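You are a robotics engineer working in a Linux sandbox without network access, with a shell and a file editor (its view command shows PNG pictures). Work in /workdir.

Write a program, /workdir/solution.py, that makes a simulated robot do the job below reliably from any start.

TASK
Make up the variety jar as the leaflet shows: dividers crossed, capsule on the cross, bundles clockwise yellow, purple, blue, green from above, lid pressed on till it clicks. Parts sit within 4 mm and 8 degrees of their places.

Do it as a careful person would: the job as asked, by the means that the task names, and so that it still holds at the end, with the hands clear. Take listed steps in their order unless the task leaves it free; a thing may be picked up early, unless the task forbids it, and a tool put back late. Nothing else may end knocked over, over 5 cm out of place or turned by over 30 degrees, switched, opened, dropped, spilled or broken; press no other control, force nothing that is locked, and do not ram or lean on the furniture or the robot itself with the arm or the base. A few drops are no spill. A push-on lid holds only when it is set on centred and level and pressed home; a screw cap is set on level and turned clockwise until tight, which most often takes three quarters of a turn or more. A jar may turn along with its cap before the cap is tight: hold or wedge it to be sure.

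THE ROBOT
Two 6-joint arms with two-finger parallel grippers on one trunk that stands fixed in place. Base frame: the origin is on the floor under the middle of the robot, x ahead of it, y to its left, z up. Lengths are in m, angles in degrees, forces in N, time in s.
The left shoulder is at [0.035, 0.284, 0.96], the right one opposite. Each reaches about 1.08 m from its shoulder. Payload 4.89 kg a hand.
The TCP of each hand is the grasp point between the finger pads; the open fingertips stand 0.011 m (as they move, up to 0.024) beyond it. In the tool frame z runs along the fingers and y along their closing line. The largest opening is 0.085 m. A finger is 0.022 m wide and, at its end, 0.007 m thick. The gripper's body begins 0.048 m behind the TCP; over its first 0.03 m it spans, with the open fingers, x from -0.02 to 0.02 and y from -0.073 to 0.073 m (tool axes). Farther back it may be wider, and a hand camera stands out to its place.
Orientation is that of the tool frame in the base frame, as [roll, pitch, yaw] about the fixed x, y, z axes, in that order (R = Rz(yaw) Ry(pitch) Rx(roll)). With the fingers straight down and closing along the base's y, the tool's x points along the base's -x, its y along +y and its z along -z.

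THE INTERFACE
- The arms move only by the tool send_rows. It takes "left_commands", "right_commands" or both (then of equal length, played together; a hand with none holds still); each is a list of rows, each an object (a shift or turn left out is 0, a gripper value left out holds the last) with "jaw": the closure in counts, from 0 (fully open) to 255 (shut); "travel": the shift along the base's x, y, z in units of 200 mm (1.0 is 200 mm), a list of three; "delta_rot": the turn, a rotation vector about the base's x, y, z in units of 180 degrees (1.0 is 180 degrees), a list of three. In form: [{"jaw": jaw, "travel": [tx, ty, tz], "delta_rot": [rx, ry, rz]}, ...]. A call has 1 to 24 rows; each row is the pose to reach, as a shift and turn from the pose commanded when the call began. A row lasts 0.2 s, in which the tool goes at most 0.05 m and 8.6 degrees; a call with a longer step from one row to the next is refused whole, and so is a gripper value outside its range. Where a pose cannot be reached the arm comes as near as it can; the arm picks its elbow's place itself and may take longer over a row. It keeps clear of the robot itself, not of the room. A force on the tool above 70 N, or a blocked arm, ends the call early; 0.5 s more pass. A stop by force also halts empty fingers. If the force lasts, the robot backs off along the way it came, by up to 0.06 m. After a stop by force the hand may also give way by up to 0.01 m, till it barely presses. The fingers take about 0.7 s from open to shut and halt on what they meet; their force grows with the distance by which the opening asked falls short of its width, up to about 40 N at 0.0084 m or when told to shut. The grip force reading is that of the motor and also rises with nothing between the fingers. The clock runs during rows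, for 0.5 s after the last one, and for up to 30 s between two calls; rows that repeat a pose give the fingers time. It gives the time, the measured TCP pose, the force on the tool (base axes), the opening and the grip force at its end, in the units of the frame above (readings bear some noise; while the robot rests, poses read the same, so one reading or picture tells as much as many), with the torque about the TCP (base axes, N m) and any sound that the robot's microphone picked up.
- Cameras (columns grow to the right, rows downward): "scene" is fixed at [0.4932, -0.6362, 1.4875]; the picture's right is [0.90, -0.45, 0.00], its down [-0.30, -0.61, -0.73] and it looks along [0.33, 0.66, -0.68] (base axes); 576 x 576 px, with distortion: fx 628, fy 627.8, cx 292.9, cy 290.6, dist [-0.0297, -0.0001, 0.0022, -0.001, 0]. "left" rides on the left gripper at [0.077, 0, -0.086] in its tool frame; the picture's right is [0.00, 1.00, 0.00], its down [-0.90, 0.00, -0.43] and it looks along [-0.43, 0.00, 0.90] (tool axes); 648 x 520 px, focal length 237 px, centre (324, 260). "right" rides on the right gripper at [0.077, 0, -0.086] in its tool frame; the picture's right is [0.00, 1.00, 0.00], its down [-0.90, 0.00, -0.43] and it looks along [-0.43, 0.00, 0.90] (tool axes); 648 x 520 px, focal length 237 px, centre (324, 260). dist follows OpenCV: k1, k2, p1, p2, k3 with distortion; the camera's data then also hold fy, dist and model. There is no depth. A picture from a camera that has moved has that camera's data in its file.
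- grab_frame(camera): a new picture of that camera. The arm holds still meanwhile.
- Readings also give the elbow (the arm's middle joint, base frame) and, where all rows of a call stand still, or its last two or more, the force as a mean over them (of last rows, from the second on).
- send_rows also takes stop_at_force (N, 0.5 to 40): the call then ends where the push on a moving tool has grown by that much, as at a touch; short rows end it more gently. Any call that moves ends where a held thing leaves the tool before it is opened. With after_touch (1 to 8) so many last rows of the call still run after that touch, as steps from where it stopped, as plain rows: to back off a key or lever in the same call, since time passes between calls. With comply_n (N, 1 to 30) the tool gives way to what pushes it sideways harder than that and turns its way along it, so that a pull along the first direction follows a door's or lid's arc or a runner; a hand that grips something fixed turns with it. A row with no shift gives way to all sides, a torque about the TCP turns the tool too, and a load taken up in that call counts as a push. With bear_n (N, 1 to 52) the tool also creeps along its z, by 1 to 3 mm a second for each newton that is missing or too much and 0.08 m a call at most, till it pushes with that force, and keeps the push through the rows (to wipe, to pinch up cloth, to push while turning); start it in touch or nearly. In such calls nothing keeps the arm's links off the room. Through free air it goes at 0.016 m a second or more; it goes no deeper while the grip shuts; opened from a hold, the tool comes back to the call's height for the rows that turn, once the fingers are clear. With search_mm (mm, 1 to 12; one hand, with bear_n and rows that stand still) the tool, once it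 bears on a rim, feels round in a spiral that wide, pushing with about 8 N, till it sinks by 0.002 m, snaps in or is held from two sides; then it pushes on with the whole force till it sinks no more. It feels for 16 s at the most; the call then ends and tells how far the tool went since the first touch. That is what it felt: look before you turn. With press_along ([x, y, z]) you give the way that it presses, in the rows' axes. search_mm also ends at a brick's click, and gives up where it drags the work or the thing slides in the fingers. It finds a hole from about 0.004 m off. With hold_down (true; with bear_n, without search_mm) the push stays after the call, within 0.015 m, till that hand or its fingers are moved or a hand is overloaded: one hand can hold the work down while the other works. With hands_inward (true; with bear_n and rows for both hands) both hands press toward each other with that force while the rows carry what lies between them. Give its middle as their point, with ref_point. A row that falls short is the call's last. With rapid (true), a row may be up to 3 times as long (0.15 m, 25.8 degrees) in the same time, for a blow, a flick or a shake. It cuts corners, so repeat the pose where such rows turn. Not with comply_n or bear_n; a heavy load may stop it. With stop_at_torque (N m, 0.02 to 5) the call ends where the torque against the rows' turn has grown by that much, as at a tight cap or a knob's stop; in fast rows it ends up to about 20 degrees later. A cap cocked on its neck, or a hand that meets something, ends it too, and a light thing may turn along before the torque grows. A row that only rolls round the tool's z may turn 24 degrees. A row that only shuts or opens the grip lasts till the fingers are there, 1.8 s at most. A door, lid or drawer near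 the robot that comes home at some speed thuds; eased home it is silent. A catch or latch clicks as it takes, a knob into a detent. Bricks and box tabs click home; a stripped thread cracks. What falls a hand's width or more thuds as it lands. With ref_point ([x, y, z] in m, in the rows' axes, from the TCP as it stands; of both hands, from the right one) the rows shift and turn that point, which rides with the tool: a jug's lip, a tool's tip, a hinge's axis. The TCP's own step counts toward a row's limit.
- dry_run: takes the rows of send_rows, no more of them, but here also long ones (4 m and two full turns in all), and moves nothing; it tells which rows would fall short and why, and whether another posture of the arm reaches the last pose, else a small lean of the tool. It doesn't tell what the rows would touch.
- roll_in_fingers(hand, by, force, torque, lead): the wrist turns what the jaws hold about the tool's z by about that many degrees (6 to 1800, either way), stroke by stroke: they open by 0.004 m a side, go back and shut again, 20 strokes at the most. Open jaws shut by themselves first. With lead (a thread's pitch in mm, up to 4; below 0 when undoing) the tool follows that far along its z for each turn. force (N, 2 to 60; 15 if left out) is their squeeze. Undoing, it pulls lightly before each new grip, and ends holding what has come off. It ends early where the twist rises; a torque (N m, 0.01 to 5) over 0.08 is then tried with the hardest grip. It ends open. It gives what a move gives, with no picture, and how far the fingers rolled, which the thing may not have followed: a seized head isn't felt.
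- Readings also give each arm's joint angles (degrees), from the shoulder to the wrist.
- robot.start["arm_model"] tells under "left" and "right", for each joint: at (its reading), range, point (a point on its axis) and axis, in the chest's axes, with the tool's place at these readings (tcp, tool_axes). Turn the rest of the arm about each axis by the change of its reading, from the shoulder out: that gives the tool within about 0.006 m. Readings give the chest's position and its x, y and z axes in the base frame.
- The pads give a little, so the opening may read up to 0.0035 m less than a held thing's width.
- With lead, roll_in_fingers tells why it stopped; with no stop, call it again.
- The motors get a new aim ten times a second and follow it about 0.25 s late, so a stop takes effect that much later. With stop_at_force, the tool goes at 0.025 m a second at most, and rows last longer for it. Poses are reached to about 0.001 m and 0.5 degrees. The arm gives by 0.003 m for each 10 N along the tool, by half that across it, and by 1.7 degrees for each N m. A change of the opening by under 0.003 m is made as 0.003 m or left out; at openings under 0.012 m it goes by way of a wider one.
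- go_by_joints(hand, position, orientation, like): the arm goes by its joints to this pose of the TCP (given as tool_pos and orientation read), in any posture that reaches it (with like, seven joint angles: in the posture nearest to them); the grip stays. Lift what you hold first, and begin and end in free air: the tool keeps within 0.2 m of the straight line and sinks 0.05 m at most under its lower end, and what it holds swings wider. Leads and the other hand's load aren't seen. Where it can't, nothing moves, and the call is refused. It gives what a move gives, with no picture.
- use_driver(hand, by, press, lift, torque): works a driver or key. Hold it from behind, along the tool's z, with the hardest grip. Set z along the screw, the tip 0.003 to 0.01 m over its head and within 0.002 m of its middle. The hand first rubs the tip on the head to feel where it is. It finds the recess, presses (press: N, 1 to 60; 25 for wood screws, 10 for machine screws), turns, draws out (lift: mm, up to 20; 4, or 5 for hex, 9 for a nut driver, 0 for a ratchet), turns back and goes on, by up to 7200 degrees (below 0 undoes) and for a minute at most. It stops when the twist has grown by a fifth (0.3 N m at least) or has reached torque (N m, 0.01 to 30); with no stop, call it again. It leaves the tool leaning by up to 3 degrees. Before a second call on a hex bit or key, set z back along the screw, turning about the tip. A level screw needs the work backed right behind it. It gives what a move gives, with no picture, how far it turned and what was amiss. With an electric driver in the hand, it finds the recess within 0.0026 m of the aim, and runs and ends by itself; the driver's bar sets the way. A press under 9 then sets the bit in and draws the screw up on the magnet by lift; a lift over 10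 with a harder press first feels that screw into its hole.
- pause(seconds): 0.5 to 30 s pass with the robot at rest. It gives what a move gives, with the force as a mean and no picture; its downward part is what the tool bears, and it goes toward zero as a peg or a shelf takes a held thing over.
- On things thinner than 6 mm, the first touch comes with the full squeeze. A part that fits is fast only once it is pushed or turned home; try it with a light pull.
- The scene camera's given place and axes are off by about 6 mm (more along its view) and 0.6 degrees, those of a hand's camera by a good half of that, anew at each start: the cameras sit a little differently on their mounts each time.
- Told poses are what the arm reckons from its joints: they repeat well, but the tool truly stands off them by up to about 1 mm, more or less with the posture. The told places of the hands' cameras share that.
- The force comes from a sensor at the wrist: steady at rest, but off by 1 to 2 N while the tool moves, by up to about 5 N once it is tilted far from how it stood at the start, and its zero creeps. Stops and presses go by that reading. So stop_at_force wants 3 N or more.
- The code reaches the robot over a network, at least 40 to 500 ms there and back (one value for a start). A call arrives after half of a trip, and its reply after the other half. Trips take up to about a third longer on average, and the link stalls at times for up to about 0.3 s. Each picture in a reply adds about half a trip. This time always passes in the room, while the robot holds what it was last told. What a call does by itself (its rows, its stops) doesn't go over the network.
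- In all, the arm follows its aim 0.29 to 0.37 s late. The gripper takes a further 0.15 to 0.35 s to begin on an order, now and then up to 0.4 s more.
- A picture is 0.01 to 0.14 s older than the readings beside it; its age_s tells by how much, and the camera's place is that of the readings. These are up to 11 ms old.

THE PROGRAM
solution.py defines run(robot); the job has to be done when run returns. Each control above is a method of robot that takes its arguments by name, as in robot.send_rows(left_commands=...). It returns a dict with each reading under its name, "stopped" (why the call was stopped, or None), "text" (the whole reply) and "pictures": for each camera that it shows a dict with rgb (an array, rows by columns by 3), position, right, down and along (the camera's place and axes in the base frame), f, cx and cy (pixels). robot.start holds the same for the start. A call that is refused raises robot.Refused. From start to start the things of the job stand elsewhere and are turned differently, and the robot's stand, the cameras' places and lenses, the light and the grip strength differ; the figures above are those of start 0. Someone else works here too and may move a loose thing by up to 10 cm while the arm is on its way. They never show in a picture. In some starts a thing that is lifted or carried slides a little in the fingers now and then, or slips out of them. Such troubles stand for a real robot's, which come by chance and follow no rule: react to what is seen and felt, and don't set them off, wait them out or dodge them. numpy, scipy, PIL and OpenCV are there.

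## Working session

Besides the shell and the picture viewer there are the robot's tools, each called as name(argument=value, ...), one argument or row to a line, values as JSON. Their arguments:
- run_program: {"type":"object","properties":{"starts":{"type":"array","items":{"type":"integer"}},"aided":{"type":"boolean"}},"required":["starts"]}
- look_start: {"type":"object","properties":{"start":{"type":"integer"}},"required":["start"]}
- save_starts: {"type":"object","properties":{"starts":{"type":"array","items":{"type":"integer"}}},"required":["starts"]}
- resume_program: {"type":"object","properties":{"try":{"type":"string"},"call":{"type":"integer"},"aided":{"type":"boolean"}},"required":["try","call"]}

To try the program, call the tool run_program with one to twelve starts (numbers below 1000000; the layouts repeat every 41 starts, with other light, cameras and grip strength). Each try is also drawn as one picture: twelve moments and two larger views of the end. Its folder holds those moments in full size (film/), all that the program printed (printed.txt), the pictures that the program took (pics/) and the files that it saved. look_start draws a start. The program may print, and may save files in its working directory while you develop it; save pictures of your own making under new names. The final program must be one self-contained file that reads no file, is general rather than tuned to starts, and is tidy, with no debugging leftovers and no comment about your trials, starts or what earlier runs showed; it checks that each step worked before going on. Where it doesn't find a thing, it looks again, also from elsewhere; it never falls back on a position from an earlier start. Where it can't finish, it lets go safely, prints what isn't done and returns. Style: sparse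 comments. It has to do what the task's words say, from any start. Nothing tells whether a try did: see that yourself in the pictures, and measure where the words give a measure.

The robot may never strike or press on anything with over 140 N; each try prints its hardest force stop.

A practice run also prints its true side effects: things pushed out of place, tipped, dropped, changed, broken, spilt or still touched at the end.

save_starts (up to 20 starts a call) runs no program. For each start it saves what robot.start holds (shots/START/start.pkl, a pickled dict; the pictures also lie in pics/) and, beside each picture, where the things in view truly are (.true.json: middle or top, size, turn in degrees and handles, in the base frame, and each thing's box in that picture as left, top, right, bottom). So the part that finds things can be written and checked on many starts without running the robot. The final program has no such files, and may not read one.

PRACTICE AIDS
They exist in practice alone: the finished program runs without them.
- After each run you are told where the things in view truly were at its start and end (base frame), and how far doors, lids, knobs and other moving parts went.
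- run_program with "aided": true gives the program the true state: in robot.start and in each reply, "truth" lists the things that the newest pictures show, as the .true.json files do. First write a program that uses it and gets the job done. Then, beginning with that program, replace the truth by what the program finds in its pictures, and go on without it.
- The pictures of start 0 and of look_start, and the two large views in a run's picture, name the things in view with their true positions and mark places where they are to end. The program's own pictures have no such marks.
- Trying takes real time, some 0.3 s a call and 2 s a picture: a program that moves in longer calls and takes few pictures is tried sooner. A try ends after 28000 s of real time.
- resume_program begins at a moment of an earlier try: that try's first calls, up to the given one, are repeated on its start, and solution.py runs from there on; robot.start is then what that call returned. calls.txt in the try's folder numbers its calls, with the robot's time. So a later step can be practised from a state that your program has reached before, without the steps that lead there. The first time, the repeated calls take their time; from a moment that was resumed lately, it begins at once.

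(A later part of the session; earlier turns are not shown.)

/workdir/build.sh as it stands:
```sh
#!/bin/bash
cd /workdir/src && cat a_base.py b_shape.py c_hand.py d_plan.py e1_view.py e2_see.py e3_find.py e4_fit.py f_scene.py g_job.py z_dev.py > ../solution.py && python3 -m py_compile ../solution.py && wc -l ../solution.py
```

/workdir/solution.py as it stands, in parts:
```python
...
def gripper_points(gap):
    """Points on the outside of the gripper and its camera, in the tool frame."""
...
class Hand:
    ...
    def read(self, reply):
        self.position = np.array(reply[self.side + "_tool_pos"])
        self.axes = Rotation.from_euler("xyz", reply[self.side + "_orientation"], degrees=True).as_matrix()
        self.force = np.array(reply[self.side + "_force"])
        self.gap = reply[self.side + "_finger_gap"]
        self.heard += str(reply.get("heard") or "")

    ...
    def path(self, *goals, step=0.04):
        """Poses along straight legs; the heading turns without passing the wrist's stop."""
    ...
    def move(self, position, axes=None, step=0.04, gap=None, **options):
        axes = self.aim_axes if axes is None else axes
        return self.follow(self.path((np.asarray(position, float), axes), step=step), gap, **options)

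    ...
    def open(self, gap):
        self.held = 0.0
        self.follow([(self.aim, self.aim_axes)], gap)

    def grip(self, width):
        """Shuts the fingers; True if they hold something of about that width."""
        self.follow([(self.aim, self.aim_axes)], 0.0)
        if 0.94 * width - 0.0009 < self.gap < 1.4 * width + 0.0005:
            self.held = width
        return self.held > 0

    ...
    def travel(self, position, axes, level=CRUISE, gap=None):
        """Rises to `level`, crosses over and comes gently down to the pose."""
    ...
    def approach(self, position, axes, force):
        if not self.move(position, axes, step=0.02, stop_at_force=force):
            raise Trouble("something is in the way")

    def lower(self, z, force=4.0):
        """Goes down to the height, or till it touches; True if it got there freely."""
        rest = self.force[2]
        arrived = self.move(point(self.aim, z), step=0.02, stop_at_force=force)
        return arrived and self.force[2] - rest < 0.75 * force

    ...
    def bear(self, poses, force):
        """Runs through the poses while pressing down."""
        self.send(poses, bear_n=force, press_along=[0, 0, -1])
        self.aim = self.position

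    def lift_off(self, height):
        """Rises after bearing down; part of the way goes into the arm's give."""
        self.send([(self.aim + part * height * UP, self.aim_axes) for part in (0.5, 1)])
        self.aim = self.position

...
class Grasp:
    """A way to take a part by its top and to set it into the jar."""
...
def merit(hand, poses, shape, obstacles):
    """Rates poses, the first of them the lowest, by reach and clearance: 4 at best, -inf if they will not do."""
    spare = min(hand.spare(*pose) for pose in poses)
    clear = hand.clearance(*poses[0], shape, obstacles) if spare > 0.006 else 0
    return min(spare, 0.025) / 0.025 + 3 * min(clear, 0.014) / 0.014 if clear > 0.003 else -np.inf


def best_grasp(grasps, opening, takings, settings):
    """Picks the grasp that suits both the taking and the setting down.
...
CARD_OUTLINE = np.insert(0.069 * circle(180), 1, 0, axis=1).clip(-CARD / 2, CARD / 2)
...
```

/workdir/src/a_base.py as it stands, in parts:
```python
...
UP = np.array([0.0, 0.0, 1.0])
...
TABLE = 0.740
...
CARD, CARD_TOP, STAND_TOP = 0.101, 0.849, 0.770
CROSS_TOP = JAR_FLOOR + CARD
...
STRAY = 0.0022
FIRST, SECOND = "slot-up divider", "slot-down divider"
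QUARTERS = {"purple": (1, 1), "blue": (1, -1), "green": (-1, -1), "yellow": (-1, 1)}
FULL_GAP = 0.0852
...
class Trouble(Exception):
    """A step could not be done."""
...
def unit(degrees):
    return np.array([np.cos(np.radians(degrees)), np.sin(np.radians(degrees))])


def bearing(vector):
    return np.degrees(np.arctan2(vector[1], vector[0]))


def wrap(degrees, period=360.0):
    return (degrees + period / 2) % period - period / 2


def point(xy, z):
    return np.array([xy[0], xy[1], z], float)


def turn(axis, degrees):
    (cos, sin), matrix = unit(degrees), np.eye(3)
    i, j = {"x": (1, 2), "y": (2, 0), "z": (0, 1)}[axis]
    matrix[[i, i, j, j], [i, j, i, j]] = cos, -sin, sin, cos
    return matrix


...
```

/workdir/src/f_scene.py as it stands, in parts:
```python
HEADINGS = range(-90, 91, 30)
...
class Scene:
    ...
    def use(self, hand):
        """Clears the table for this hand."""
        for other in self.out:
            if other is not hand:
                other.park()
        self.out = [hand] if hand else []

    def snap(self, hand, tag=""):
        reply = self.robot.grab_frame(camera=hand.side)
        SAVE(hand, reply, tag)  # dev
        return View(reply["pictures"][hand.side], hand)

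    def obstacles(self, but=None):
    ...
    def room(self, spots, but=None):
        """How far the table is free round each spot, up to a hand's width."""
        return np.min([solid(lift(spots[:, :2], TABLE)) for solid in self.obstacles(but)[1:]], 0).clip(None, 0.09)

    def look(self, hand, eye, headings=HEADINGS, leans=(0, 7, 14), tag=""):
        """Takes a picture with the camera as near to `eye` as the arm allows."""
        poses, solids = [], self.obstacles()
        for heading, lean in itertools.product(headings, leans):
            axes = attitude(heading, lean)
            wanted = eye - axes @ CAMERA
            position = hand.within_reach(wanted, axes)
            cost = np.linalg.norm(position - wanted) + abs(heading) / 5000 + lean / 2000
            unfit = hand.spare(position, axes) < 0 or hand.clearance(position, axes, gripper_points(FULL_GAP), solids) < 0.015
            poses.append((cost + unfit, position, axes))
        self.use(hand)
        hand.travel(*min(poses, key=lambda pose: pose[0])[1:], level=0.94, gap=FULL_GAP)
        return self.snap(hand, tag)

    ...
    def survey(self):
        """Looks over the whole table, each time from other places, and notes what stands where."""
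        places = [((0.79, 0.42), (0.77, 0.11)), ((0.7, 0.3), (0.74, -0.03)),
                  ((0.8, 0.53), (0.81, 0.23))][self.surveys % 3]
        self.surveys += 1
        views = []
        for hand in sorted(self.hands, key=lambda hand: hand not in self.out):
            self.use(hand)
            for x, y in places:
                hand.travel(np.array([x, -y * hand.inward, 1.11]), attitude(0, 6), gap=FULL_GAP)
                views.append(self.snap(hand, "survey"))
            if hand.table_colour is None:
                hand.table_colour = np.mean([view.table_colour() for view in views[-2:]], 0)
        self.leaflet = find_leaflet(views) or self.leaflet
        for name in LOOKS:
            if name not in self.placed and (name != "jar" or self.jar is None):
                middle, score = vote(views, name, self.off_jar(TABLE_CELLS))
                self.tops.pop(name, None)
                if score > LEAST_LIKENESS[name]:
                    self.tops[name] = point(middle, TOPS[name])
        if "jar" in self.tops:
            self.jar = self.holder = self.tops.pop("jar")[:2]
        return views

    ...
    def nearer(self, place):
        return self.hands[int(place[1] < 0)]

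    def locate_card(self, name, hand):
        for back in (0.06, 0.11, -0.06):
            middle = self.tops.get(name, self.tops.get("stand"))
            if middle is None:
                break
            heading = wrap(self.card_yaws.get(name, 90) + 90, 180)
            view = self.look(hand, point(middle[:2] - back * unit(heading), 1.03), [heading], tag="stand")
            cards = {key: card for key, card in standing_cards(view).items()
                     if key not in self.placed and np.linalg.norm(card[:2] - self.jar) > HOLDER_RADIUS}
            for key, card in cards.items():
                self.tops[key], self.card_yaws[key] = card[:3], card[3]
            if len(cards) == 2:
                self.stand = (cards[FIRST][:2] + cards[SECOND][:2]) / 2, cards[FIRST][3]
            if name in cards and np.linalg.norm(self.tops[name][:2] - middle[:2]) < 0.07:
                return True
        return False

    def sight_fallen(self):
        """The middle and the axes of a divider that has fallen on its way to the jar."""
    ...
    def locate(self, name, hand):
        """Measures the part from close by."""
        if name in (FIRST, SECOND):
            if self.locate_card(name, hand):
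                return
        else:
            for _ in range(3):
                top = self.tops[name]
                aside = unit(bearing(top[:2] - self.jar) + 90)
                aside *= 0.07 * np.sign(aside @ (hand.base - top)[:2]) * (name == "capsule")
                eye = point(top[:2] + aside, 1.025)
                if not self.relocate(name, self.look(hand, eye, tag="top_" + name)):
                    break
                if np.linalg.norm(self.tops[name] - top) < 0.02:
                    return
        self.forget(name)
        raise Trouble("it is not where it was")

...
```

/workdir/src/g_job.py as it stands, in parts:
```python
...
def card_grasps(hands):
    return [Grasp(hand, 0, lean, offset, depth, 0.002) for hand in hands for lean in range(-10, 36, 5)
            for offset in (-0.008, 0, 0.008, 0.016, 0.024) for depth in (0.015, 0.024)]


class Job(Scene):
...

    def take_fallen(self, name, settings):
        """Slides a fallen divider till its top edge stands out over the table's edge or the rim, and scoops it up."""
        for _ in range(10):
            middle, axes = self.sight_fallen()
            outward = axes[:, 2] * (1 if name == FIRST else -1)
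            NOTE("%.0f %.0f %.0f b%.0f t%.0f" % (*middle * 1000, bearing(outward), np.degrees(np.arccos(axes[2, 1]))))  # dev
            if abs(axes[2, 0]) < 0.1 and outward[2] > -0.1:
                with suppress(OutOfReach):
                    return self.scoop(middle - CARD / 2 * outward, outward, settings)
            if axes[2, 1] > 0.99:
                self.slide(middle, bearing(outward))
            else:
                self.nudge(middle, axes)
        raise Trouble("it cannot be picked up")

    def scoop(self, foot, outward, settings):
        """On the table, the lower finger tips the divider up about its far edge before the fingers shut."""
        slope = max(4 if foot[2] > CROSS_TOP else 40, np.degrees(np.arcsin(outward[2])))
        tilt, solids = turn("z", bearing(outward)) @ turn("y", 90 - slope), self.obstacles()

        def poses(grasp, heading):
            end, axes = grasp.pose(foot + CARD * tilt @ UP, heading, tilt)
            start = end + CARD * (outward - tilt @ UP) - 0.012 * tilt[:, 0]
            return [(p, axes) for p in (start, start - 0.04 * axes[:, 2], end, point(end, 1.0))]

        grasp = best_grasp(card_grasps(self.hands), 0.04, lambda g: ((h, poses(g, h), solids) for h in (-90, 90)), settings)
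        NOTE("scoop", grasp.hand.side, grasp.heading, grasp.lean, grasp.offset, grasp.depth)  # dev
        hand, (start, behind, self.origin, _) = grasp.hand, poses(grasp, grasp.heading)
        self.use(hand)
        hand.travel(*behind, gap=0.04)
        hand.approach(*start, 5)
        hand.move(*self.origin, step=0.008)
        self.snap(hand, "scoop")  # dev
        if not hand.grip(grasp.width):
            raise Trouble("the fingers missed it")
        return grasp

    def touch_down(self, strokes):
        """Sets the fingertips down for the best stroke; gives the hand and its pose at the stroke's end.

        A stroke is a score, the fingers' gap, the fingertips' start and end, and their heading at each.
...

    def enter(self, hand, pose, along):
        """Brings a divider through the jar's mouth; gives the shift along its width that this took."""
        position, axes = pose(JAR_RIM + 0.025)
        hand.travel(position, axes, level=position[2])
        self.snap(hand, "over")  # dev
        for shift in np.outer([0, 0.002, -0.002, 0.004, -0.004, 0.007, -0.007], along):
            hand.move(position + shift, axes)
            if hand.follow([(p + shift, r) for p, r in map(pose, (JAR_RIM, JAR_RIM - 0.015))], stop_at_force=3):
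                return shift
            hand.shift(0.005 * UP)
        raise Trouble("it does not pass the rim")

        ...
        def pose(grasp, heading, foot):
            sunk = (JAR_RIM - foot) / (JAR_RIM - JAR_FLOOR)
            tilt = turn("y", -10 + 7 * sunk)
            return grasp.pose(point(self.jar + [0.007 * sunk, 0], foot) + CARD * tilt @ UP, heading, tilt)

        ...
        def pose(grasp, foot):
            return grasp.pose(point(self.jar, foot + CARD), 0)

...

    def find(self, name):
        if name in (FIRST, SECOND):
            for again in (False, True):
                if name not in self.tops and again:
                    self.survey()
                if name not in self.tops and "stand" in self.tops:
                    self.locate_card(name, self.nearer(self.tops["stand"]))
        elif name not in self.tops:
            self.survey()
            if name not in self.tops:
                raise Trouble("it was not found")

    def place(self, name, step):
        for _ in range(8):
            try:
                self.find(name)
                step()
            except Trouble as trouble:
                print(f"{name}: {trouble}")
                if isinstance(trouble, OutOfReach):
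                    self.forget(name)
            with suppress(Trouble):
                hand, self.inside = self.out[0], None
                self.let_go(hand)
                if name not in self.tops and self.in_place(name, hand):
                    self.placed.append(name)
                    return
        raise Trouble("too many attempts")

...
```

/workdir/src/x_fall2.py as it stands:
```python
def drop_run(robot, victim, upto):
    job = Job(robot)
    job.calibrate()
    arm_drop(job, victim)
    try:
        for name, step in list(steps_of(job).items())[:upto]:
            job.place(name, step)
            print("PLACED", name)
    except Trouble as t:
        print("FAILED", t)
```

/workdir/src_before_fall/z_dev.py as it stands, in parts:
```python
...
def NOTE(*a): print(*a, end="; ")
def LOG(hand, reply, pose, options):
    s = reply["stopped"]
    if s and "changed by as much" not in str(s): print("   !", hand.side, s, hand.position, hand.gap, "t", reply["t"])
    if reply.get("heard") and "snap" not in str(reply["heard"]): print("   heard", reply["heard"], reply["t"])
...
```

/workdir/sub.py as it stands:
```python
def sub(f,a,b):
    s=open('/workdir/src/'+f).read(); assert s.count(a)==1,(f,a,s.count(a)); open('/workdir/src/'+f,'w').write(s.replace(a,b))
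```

```bash
cd /workdir && python3 - <<'EOF'
from sub import sub
s=open('src/g_job.py').read()
a=s.index('    def take_fallen'); b=s.index('    def enter(')
s=s[:a]+'''    def take_fallen(self, name, settings):
        """Slides a fallen divider till its top edge stands out over the table's edge or the rim, and scoops it up."""
        for _ in range(10):
            middle, axes = self.sight_fallen()
            outward = axes[:, 2] * (1 if name == FIRST else -1)
            NOTE("%.0f %.0f %.0f b%.0f t%.0f" % (*middle * 1000, bearing(outward), np.degrees(np.arccos(axes[2, 1]))))  # dev
            if abs(axes[2, 0]) < 0.1 and outward[2] > -0.1:
                with suppress(OutOfReach):
                    return self.scoop(middle - CARD / 2 * outward, outward, settings)
            if TABLE + 0.008 < middle[2] < CROSS_TOP:
                self.nudge(middle, axes)
            else:
                self.slide(middle, bearing(outward))
        raise Trouble("it cannot be picked up")

    def scoop(self, foot, outward, settings):
        """On the table, the lower finger tips the divider up about its far edge before the fingers shut."""
        slope = np.degrees(np.arcsin(outward[2]))
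        tipped = max(0, (4 if foot[2] > CROSS_TOP else 40) - slope)
        tilt, solids = turn("z", bearing(outward)) @ turn("y", 90 - slope - tipped), self.obstacles()

        def poses(grasp, heading):
            end, axes = grasp.pose(foot + (CARD - 0.0002 * tipped) * tilt @ UP, heading, tilt)
            start = end + CARD * (outward - tilt @ UP) - 0.012 * tilt[:, 0]
            return [(p, axes) for p in (start, start - 0.04 * axes[:, 2], end, point(end, 1.0))]

        grasps = [grasp for grasp in card_grasps(self.hands) if abs(grasp.offset) < 0.01]
        grasp = best_grasp(grasps, 0.04, lambda grasp: ((h, poses(grasp, h), solids) for h in (-90, 90)), settings)
        NOTE("scoop", grasp.hand.side, grasp.heading, grasp.lean, grasp.offset, grasp.depth)  # dev
        hand, (start, behind, self.origin, _) = grasp.hand, poses(grasp, grasp.heading)
        self.use(hand)
        hand.travel(*behind, gap=0.04)
        hand.approach(*start, 5)
        hand.move(*self.origin, step=0.008)
        self.snap(hand, "scoop")  # dev
        if not hand.grip(grasp.width):
            raise Trouble("the fingers missed it")
        return grasp

    def touch_down(self, strokes):
        """Lowers the fingertips for the best stroke; gives the hand and its pose at the stroke's end.

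        A stroke is a score, the fingers' gap, the fingertips' start and end, and their heading at each.
        """
        solids, options = self.obstacles(), [(-np.inf,)]
        for (score, gap, start, end, *headings), hand, lean in itertools.product(strokes, self.hands, (0, 10, 20)):
            poses = list(map(Grasp(hand, 0, lean, 0, 0, gap).pose, np.linspace(start, end, 4), np.linspace(*headings, 4)))
            score += min(merit(hand, [(p + 0.012 * UP, r)], gripper_points(gap), solids) for p, r in poses)
            options.append((score - lean / 10 - abs(sum(headings)) / 400, hand, gap, poses))
        best = max(options, key=lambda option: option[0])
        if best[0] == -np.inf:
            raise Trouble("it lies out of reach")
        _, hand, gap, ((position, axes), *_, end) = best
        self.use(hand)
        hand.travel(position + 0.025 * UP, axes, gap=gap)
        hand.lower(position[2], 3)
        return hand, (point(end[0], hand.aim[2]), end[1])

    def slide(self, middle, yaw):
        """Presses on a flat divider, draws it toward the robot and, if there is room, turns its top edge that way."""
        swing, start = np.clip(wrap(180 - yaw), -90, 90), middle - 0.005 * UP
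        if middle[2] > CROSS_TOP:
            end = point(self.jar - [0.027, 0], start[2])
        else:
            x = self.edge + (0.016 if abs(swing) < 20 else 0.06)
            ways = [np.linspace(start, [x, y, start[2]])[10:] for y in start[1] + np.arange(-0.14, 0.15, 0.02)]
            way = max(ways, key=lambda way: self.room(way).min() + self.room(way).mean() - 0.05 * np.ptp(way[:, 1]))
            if self.room(way).min() < 0.04:
                raise Trouble("it is hemmed in")
            end = way[-1]
        turning = [(5, FULL_GAP, start, end, h, h + swing) for h in wrap(yaw + np.arange(45, 360, 90))]
        hand, end = self.touch_down(turning + [(0, 0.0, start, (start + end) / 2, h, h) for h in HEADINGS])
        hand.bear(3 * [(hand.aim, hand.aim_axes)] + hand.path(end, step=0.015)[:21], 8)
        hand.lift_off(0.02)

    def nudge(self, middle, axes):
        """Pushes a divider by its edge off what it rests on, toward the robot if it can."""
        strokes = []
        for edge in middle + CARD_OUTLINE[::8] @ axes.T:
            way = point(unit(bearing(middle - edge)), 0)
            start, end, goal = edge - 0.02 * way, edge + 0.05 * way, middle + 0.05 * way
            floor = 0.0007 + (STAND_TOP if self.room(np.linspace(start, end)).min() < 0.014 else TABLE)
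            z = max(floor, edge[2] - 0.008)
            if z < edge[2] and goal[0] > self.edge + 0.05:
                score = 60 * self.room(goal[None])[0] + 200 * (edge[2] - z) - 1.5 * way[0]
                strokes += [(score, 0.0, point(start, z), point(end, z), h, h) for h in HEADINGS]
        hand, end = self.touch_down(strokes)
        NOTE("nudge %.0f" % bearing(end[0] - hand.aim))  # dev
        hand.move(*end, step=0.02, stop_at_force=6)
        hand.lift_off(0.02)

'''+s[b:]
a=s.index('    def find(self, name)'); b=s.index('    def place(')
s=s[:a]+'''    def find(self, name):
        """Looks for a part whose place is not known. A divider that is not in the stand may have fallen."""
        if name in self.tops or name in CARDS and self.locate_card(name):
            return
        self.survey()
        if name not in self.tops and name not in CARDS:
            raise Trouble("it was not found")

'''+s[b:]
open('src/g_job.py','w').write(s)
sub('a_base.py','FIRST, SECOND = "slot-up divider", "slot-down divider"','CARDS = FIRST, SECOND = "slot-up divider", "slot-down divider"')
sub('f_scene.py','''            if name not in self.placed and (name != "jar" or self.jar is None):''','''            if name not in self.placed and {"jar": self.jar, "stand": self.stand}.get(name) is None:''')
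sub('f_scene.py','''    def locate_card(self, name, hand):''','''    def locate_card(self, name, hand=None):''')
sub('f_scene.py','''            view = self.look(hand, point(middle[:2] - back * unit(heading), 1.03), [heading], tag="stand")''','''            eye = point(middle[:2] - back * unit(heading), 1.03)
            view = self.look(hand or self.nearer(middle), eye, [heading], tag="stand")''')
sub('f_scene.py','''                self.stand = (cards[FIRST][:2] + cards[SECOND][:2]) / 2, cards[FIRST][3]
''','''                self.stand = (cards[FIRST][:2] + cards[SECOND][:2]) / 2, cards[FIRST][3]
                self.tops["stand"] = point(self.stand[0], STAND_TOP)
''')
sub('f_scene.py','if name in (FIRST, SECOND):','if name in CARDS:')
sub('f_scene.py','''        self.use(hand)
        hand.travel(*min(poses''','''        if min(p[0] for p in poses) >= 1: NOTE("UNFIT", tag, eye)  # dev
        self.use(hand)
        hand.travel(*min(poses''')
sub('z_dev.py','''    if s and "changed by as much" not in str(s): print("   !", hand.side, s, hand.position, hand.gap, "t", reply["t"])''','''    if s and "changed by as much" not in str(s) and (hand.held or "left the tool" not in s): print("   !", hand.side, s[:62], hand.position, hand.gap, "t", reply["t"])''')
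EOF
./xb.sh < <(cat src/x_drop.py src/x_fall2.py; cat <<'EOF'
def run(robot):
    drop_run(robot, SECOND, 2)
EOF
) && sed -i 's/for _ in range(8):$/for _ in range(4):/' solution.py
```

```text
(no output)
```

run_program(
  starts=[62,63,64,68,69,70,102,103],
  aided=true,
)

```text
start 62: the program ran to its end; ended at 375 s after 186 calls; force stops 0; side effects: none; picture: runs/081_start62/film.png
truly, at the start (base frame, m): slotted divider middle [0.733, 0.323, 0.798], turned -118.0 degrees; slotted divider middle [0.786, 0.295, 0.798], turned -118.0 degrees; drying capsule middle [0.951, 0.11, 0.752], turned 59.0 degrees; small bundle middle [0.88, -0.321, 0.799], turned -96.0 degrees; small bundle middle [0.778, -0.246, 0.799], turned -84.0 degrees; small bundle middle [0.791, -0.335, 0.799], turned -72.0 degrees; small bundle middle [0.867, -0.232, 0.799], turned -60.0 degrees; knobbed copper lid middle [0.899, 0.578, 0.757], turned 137.0 degrees; variety jar middle [0.825, 0.08, 0.817], turned -90.0 degrees; divider stand middle [0.759, 0.309, 0.755], turned -118.0 degrees
truly, at the end (base frame, m): slotted divider middle [0.821, 0.079, 0.799], turned -90.0 degrees; slotted divider middle [0.812, 0.134, 0.82], turned -168.0 degrees; drying capsule middle [0.951, 0.11, 0.752], turned 59.0 degrees; small bundle middle [0.88, -0.321, 0.799], turned -96.0 degrees; small bundle middle [0.778, -0.246, 0.799], turned -84.0 degrees; small bundle middle [0.791, -0.335, 0.799], turned -72.0 degrees; small bundle middle [0.867, -0.232, 0.799], turned -60.0 degrees; knobbed copper lid middle [0.899, 0.578, 0.757], turned 137.0 degrees; variety jar middle [0.825, 0.079, 0.817], turned -90.0 degrees; divider stand middle [0.753, 0.312, 0.755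], turned -117.0 degrees; leaflet middle [1.155, 0.034, 0.873], turned -84.0 degrees
PLACED slot-up divider
DROP 0.87; slot-down divider: it slipped out of the fingers
slot-down divider: it was not found
slot-down divider: it was not found
slot-down divider: it was not found
FAILED too many attempts

start 63: the program ran to its end; ended at 627 s after 256 calls; force stops 0; side effects: none; picture: runs/081_start63/film.png
truly, at the start (base frame, m): slotted divider middle [0.785, 0.274, 0.798], turned -105.0 degrees; slotted divider middle [0.843, 0.259, 0.798], turned -105.0 degrees; drying capsule middle [0.972, 0.146, 0.752], turned 91.0 degrees; small bundle middle [0.906, -0.418, 0.799], turned -89.0 degrees; small bundle middle [0.795, -0.356, 0.799], turned -77.0 degrees; small bundle middle [0.82, -0.443, 0.799], turned -65.0 degrees; small bundle middle [0.881, -0.331, 0.799], turned -53.0 degrees; knobbed copper lid middle [0.87, 0.465, 0.757], turned 159.0 degrees; bundle tray middle [0.85, -0.387, 0.748], turned -74.0 degrees; variety jar middle [0.825, -0.02, 0.817], turned -90.0 degrees
truly, at the end (base frame, m): slotted divider middle [0.824, -0.021, 0.799], turned -90.0 degrees; slotted divider middle [0.828, -0.026, 0.897], turned 173.0 degrees; drying capsule middle [0.972, 0.146, 0.752], turned 91.0 degrees; small bundle middle [0.906, -0.418, 0.799], turned -89.0 degrees; small bundle middle [0.795, -0.356, 0.799], turned -77.0 degrees; small bundle middle [0.82, -0.443, 0.799], turned -65.0 degrees; small bundle middle [0.881, -0.331, 0.799], turned -53.0 degrees; knobbed copper lid middle [0.87, 0.465, 0.757], turned 159.0 degrees; variety jar middle [0.826, -0.021, 0.817], turned -90.0 degrees; divider stand middle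 [0.807, 0.268, 0.755], turned -104.0 degrees; leaflet middle [1.121, 0.103, 0.873], turned -89.0 degrees
PLACED slot-up divider
DROP 0.66; slot-down divider: it slipped out of the fingers
826 101 762 b-100 t21; nudge 175; 818 97 764 b-96 t21; nudge 180; 811 97 761 b-94 t21; nudge -179; 748 104 742 b-94 t2; 684 118 740 b-143 t2; 685 120 742 b-169 t0; 652 120 741 b-177 t0; scoop right 90 5 0 0.015; slot-down divider: a move was refused: row 1 steps farther than a row can; nothing moved
slot-down divider: it was not found
slot-down divider: it was not found
FAILED too many attempts

start 64: the program ran to its end; ended at 1006 s after 342 calls; force stops 0; side effects: none; picture: runs/081_start64/film.png
truly, at the start (base frame, m): slotted divider middle [0.784, 0.393, 0.798], turned -99.0 degrees; slotted divider middle [0.843, 0.384, 0.798], turned -99.0 degrees; drying capsule middle [0.788, -0.005, 0.752], turned -43.0 degrees; small bundle middle [0.907, -0.326, 0.799], turned -115.0 degrees; small bundle middle [0.834, -0.222, 0.799], turned -103.0 degrees; small bundle middle [0.818, -0.31, 0.799], turned -91.0 degrees; small bundle middle [0.923, -0.237, 0.799], turned -79.0 degrees; knobbed copper lid middle [0.663, 0.377, 0.757], turned 14.0 degrees; divider stand middle [0.813, 0.388, 0.755], turned -99.0 degrees; bundle tray middle [0.87, -0.274, 0.748], turned -100.0 degrees; variety jar middle [0.775, 0.08, 0.817], turned -90.0 degrees
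truly, at the end (base frame, m): slotted divider middle [0.771, 0.08, 0.799], turned -90.0 degrees; slotted divider middle [0.73, 0.433, 0.767], turned -88.0 degrees; drying capsule middle [0.788, -0.005, 0.752], turned -43.0 degrees; small bundle middle [0.907, -0.326, 0.799], turned -115.0 degrees; small bundle middle [0.834, -0.222, 0.799], turned -103.0 degrees; small bundle middle [0.818, -0.31, 0.799], turned -91.0 degrees; small bundle middle [0.923, -0.237, 0.799], turned -79.0 degrees; knobbed copper lid middle [0.663, 0.377, 0.757], turned 14.0 degrees; variety jar middle [0.775, 0.08, 0.817], turned -90.0 degrees; leaflet middle [1.053, 0.077, 0.873], turned -86.0 degrees; divider stand middle [0.791, 0.4, 0.755], turned -100.0 degrees; bundle tray middle [0.87, -0.274, 0.748], turned -100.0 degrees
PLACED slot-up divider
DROP 0.00; slot-down divider: it slipped out of the fingers
777 390 774 b169 t3; nudge 142; 744 420 775 b168 t19; nudge 115; 729 434 777 b-178 t23; nudge 114; 727 435 780 b-178 t26; nudge 113; 728 435 778 b-178 t24; nudge 113; 726 435 786 b-177 t28; nudge 112; 729 434 774 b-177 t21; nudge 114; 729 435 774 b-178 t21; nudge 114; 730 434 773 b-178 t20; nudge 114; 729 435 773 b-177 t22; nudge 114; slot-down divider: it cannot be picked up
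730 434 773 b-177 t19; nudge 115; 727 435 782 b-178 t28; nudge 112; 728 435 779 b-177 t24; nudge 113; 729 435 776 b-178 t22; nudge 114; 730 434 773 b-177 t20; nudge 114; 727 435 779 b-177 t27; nudge 113; 728 436 778 b-178 t26; nudge 113; 727 436 780 b-178 t27; nudge 113; 728 435 777 b-178 t25; nudge 113; 728 434 777 b-177 t22; nudge 114; slot-down divider: it cannot be picked up
729 434 775 b-177 t22; nudge 114; 728 435 777 b-178 t24; nudge 113; 727 435 778 b-178 t26; nudge 113; 729 434 773 b-177 t21; nudge 114; 729 435 776 b-177 t23; nudge 114; 727 435 779 b-178 t27; nudge 113; 727 436 780 b-178 t27; nudge 112; 727 435 779 b-177 t27; nudge 113; 728 435 777 b-177 t26; nudge 113; 728 435 777 b-178 t26; nudge 113; slot-down divider: it cannot be picked up
FAILED too many attempts

start 68: the program ran to its end; ended at 318 s after 142 calls; force stops 0; side effects: none; picture: runs/081_start68/film.png
truly, at the start (base frame, m): slotted divider middle [0.805, 0.262, 0.798], turned -110.0 degrees; slotted divider middle [0.861, 0.241, 0.798], turned -110.0 degrees; drying capsule middle [0.612, 0.074, 0.752], turned 176.0 degrees; small bundle middle [0.842, -0.3, 0.799], turned -101.0 degrees; small bundle middle [0.746, -0.217, 0.799], turned -89.0 degrees; small bundle middle [0.752, -0.306, 0.799], turned -77.0 degrees; small bundle middle [0.836, -0.211, 0.799], turned -65.0 degrees; knobbed copper lid middle [0.756, 0.41, 0.757], turned 0.0 degrees; bundle tray middle [0.794, -0.258, 0.748], turned -86.0 degrees; divider stand middle [0.833, 0.252, 0.755], turned -110.0 degrees; variety jar middle [0.775, 0.03, 0.817], turned -90.0 degrees
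truly, at the end (base frame, m): slotted divider middle [0.771, 0.03, 0.799], turned -90.0 degrees; slotted divider middle [0.901, 0.042, 0.741], turned -85.0 degrees; drying capsule middle [0.612, 0.074, 0.752], turned 176.0 degrees; small bundle middle [0.842, -0.3, 0.799], turned -101.0 degrees; small bundle middle [0.746, -0.217, 0.799], turned -89.0 degrees; small bundle middle [0.752, -0.306, 0.799], turned -77.0 degrees; small bundle middle [0.836, -0.211, 0.799], turned -65.0 degrees; knobbed copper lid middle [0.756, 0.41, 0.757], turned 0.0 degrees; variety jar middle [0.775, 0.03, 0.817], turned -90.0 degrees; leaflet middle [1.084, -0.005, 0.873], turned -72.0 degrees; divider stand middle [0.824, 0.255, 0.755], turned -110.0 degrees; bundle tray middle [0.794, -0.258, 0.748], turned -86.0 degrees
PLACED slot-up divider
DROP 0.70; slot-down divider: it slipped out of the fingers
900 42 740 b5 t2; slot-down divider: it is hemmed in
901 42 740 b5 t1; slot-down divider: it is hemmed in
900 42 740 b5 t1; slot-down divider: it is hemmed in
FAILED too many attempts

start 69: the program ran to its end; ended at 442 s after 168 calls; force stops 0; side effects: none; picture: runs/081_start69/film.png
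truly, at the start (base frame, m): slotted divider middle [0.833, 0.196, 0.798], turned -82.0 degrees; slotted divider middle [0.892, 0.205, 0.798], turned -82.0 degrees; drying capsule middle [0.643, -0.105, 0.752], turned 178.0 degrees; small bundle middle [0.824, -0.321, 0.799], turned -119.0 degrees; small bundle middle [0.758, -0.212, 0.799], turned -107.0 degrees; small bundle middle [0.737, -0.299, 0.799], turned -95.0 degrees; small bundle middle [0.845, -0.233, 0.799], turned -83.0 degrees; knobbed copper lid middle [0.861, 0.438, 0.757], turned 45.0 degrees; bundle tray middle [0.791, -0.266, 0.748], turned -104.0 degrees; variety jar middle [0.775, -0.02, 0.817], turned -90.0 degrees; divider stand middle [0.862, 0.2, 0.755], turned -82.0 degrees
truly, at the end (base frame, m): slotted divider middle [0.774, -0.021, 0.8], turned 89.0 degrees; slotted divider middle [0.774, -0.021, 0.8], turned 0.0 degrees; drying capsule middle [0.643, -0.105, 0.752], turned 178.0 degrees; small bundle middle [0.824, -0.321, 0.799], turned -119.0 degrees; small bundle middle [0.758, -0.212, 0.799], turned -107.0 degrees; small bundle middle [0.737, -0.299, 0.799], turned -95.0 degrees; small bundle middle [0.845, -0.233, 0.799], turned -83.0 degrees; knobbed copper lid middle [0.861, 0.438, 0.757], turned 45.0 degrees; variety jar middle [0.775, -0.021, 0.817], turned -90.0 degrees; leaflet middle [1.041, -0.042, 0.873], turned -92.0 degrees; divider stand middle [0.855, 0.201, 0.755], turned -83.0 degrees; bundle tray middle [0.791, -0.266, 0.748], turned -104.0 degrees
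PLACED slot-up divider
DROP 0.46; slot-down divider: it slipped out of the fingers
810 83 765 b-112 t21; nudge 143; 798 90 759 b-113 t20; nudge 163; 740 110 758 b-117 t15; nudge 161; 726 118 739 b-115 t2; 642 153 741 b-154 t2; 636 153 742 b-172 t1; 598 153 742 b-176 t2; scoop left 90 0 0 0.015; mesh 5; PLACED slot-down divider

start 70: the program ran to its end; ended at 435 s after 187 calls; force stops 0; side effects: gj card1 on the floor; picture: runs/081_start70/film.png
truly, at the start (base frame, m): slotted divider middle [0.72, 0.306, 0.798], turned -80.0 degrees; slotted divider middle [0.779, 0.317, 0.798], turned -80.0 degrees; drying capsule middle [0.829, 0.216, 0.752], turned -112.0 degrees; small bundle middle [0.914, -0.306, 0.799], turned -117.0 degrees; small bundle middle [0.844, -0.2, 0.799], turned -105.0 degrees; small bundle middle [0.826, -0.288, 0.799], turned -93.0 degrees; small bundle middle [0.933, -0.218, 0.799], turned -81.0 degrees; knobbed copper lid middle [0.821, 0.514, 0.757], turned -78.0 degrees; divider stand middle [0.749, 0.312, 0.755], turned -80.0 degrees; variety jar middle [0.825, 0.08, 0.817], turned -90.0 degrees
truly, at the end (base frame, m): slotted divider middle [0.821, 0.08, 0.799], turned 90.0 degrees; slotted divider middle [0.591, 0.119, 0.001], turned 47.0 degrees; drying capsule middle [0.829, 0.216, 0.752], turned -112.0 degrees; small bundle middle [0.914, -0.306, 0.799], turned -117.0 degrees; small bundle middle [0.844, -0.2, 0.799], turned -105.0 degrees; small bundle middle [0.826, -0.288, 0.799], turned -93.0 degrees; small bundle middle [0.933, -0.218, 0.799], turned -81.0 degrees; knobbed copper lid middle [0.821, 0.514, 0.757], turned -78.0 degrees; variety jar middle [0.825, 0.08, 0.817],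 turned -90.0 degrees; leaflet middle [1.05, 0.185, 0.873], turned -84.0 degrees; divider stand middle [0.742, 0.31, 0.755], turned -80.0 degrees
PLACED slot-up divider
DROP 0.79; slot-down divider: it slipped out of the fingers
slot-down divider: it was not found
slot-down divider: it was not found
slot-down divider: it was not found
FAILED too many attempts

start 102: the program ran to its end; ended at 448 s after 174 calls; force stops 0; side effects: none; picture: runs/081_start102/film.png
truly, at the start (base frame, m): slotted divider middle [0.692, 0.345, 0.798], turned -69.0 degrees; slotted divider middle [0.747, 0.367, 0.798], turned -69.0 degrees; drying capsule middle [0.783, -0.043, 0.752], turned -61.0 degrees; small bundle middle [0.88, -0.238, 0.799], turned -67.0 degrees; small bundle middle [0.753, -0.223, 0.799], turned -55.0 degrees; small bundle middle [0.809, -0.293, 0.799], turned -43.0 degrees; small bundle middle [0.824, -0.167, 0.799], turned -31.0 degrees; knobbed copper lid middle [0.881, 0.478, 0.757], turned -116.0 degrees; variety jar middle [0.775, 0.08, 0.817], turned -90.0 degrees; divider stand middle [0.719, 0.356, 0.755], turned -69.0 degrees
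truly, at the end (base frame, m): slotted divider middle [0.774, 0.08, 0.8], turned 90.0 degrees; slotted divider middle [0.774, 0.08, 0.8], turned 0.0 degrees; drying capsule middle [0.783, -0.043, 0.752], turned -61.0 degrees; small bundle middle [0.88, -0.238, 0.799], turned -67.0 degrees; small bundle middle [0.753, -0.223, 0.799], turned -55.0 degrees; small bundle middle [0.809, -0.293, 0.799], turned -43.0 degrees; small bundle middle [0.824, -0.167, 0.799], turned -31.0 degrees; knobbed copper lid middle [0.881, 0.478, 0.757], turned -116.0 degrees; variety jar middle [0.775, 0.08, 0.817], turned -90.0 degrees; leaflet middle [0.998, 0.14, 0.873], turned -87.0 degrees; divider stand middle [0.713, 0.353, 0.755], turned -69.0 degrees; bundle tray middle [0.817, -0.23, 0.748], turned -52.0 degrees
PLACED slot-up divider
DROP 0.88; slot-down divider: it slipped out of the fingers
777 191 762 b-95 t20; nudge 180; 726 196 757 b-96 t15; nudge -160; 674 177 745 b-74 t4; 642 165 742 b-126 t1; 633 181 740 b-163 t1; 603 180 741 b-176 t1; 593 180 741 b-179 t1; scoop left 90 0 0 0.015; mesh 6; PLACED slot-down divider

start 103: the program ran to its end; ended at 283 s after 131 calls; force stops 0; side effects: none; picture: runs/081_start103/film.png
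truly, at the start (base frame, m): slotted divider middle [0.733, 0.323, 0.798], turned -118.0 degrees; slotted divider middle [0.786, 0.295, 0.798], turned -118.0 degrees; drying capsule middle [0.951, 0.11, 0.752], turned 59.0 degrees; small bundle middle [0.88, -0.321, 0.799], turned -96.0 degrees; small bundle middle [0.778, -0.246, 0.799], turned -84.0 degrees; small bundle middle [0.791, -0.335, 0.799], turned -72.0 degrees; small bundle middle [0.867, -0.232, 0.799], turned -60.0 degrees; knobbed copper lid middle [0.899, 0.578, 0.757], turned 137.0 degrees; divider stand middle [0.759, 0.309, 0.755], turned -118.0 degrees; variety jar middle [0.825, 0.08, 0.817], turned -90.0 degrees; bundle tray middle [0.829, -0.283, 0.748], turned -81.0 degrees
truly, at the end (base frame, m): slotted divider middle [0.824, 0.08, 0.8], turned -90.0 degrees; slotted divider middle [0.824, 0.08, 0.8], turned -180.0 degrees; drying capsule middle [0.951, 0.11, 0.752], turned 59.0 degrees; small bundle middle [0.88, -0.321, 0.799], turned -96.0 degrees; small bundle middle [0.778, -0.246, 0.799], turned -84.0 degrees; small bundle middle [0.791, -0.335, 0.799], turned -72.0 degrees; small bundle middle [0.867, -0.232, 0.799], turned -60.0 degrees; knobbed copper lid middle [0.899, 0.578, 0.757], turned 137.0 degrees; variety jar middle [0.824, 0.08, 0.817], turned -90.0 degrees; divider stand middle [0.753, 0.317, 0.755], turned -118.0 degrees; leaflet middle [1.155, 0.034, 0.873], turned -84.0 degrees
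PLACED slot-up divider
DROP 0.65; slot-down divider: it slipped out of the fingers
801 192 766 b-84 t20; nudge -169; 792 189 761 b-86 t20; nudge -171; 737 187 758 b-89 t15; scoop left 90 20 0 0.024; mesh 4; PLACED slot-down divider
```

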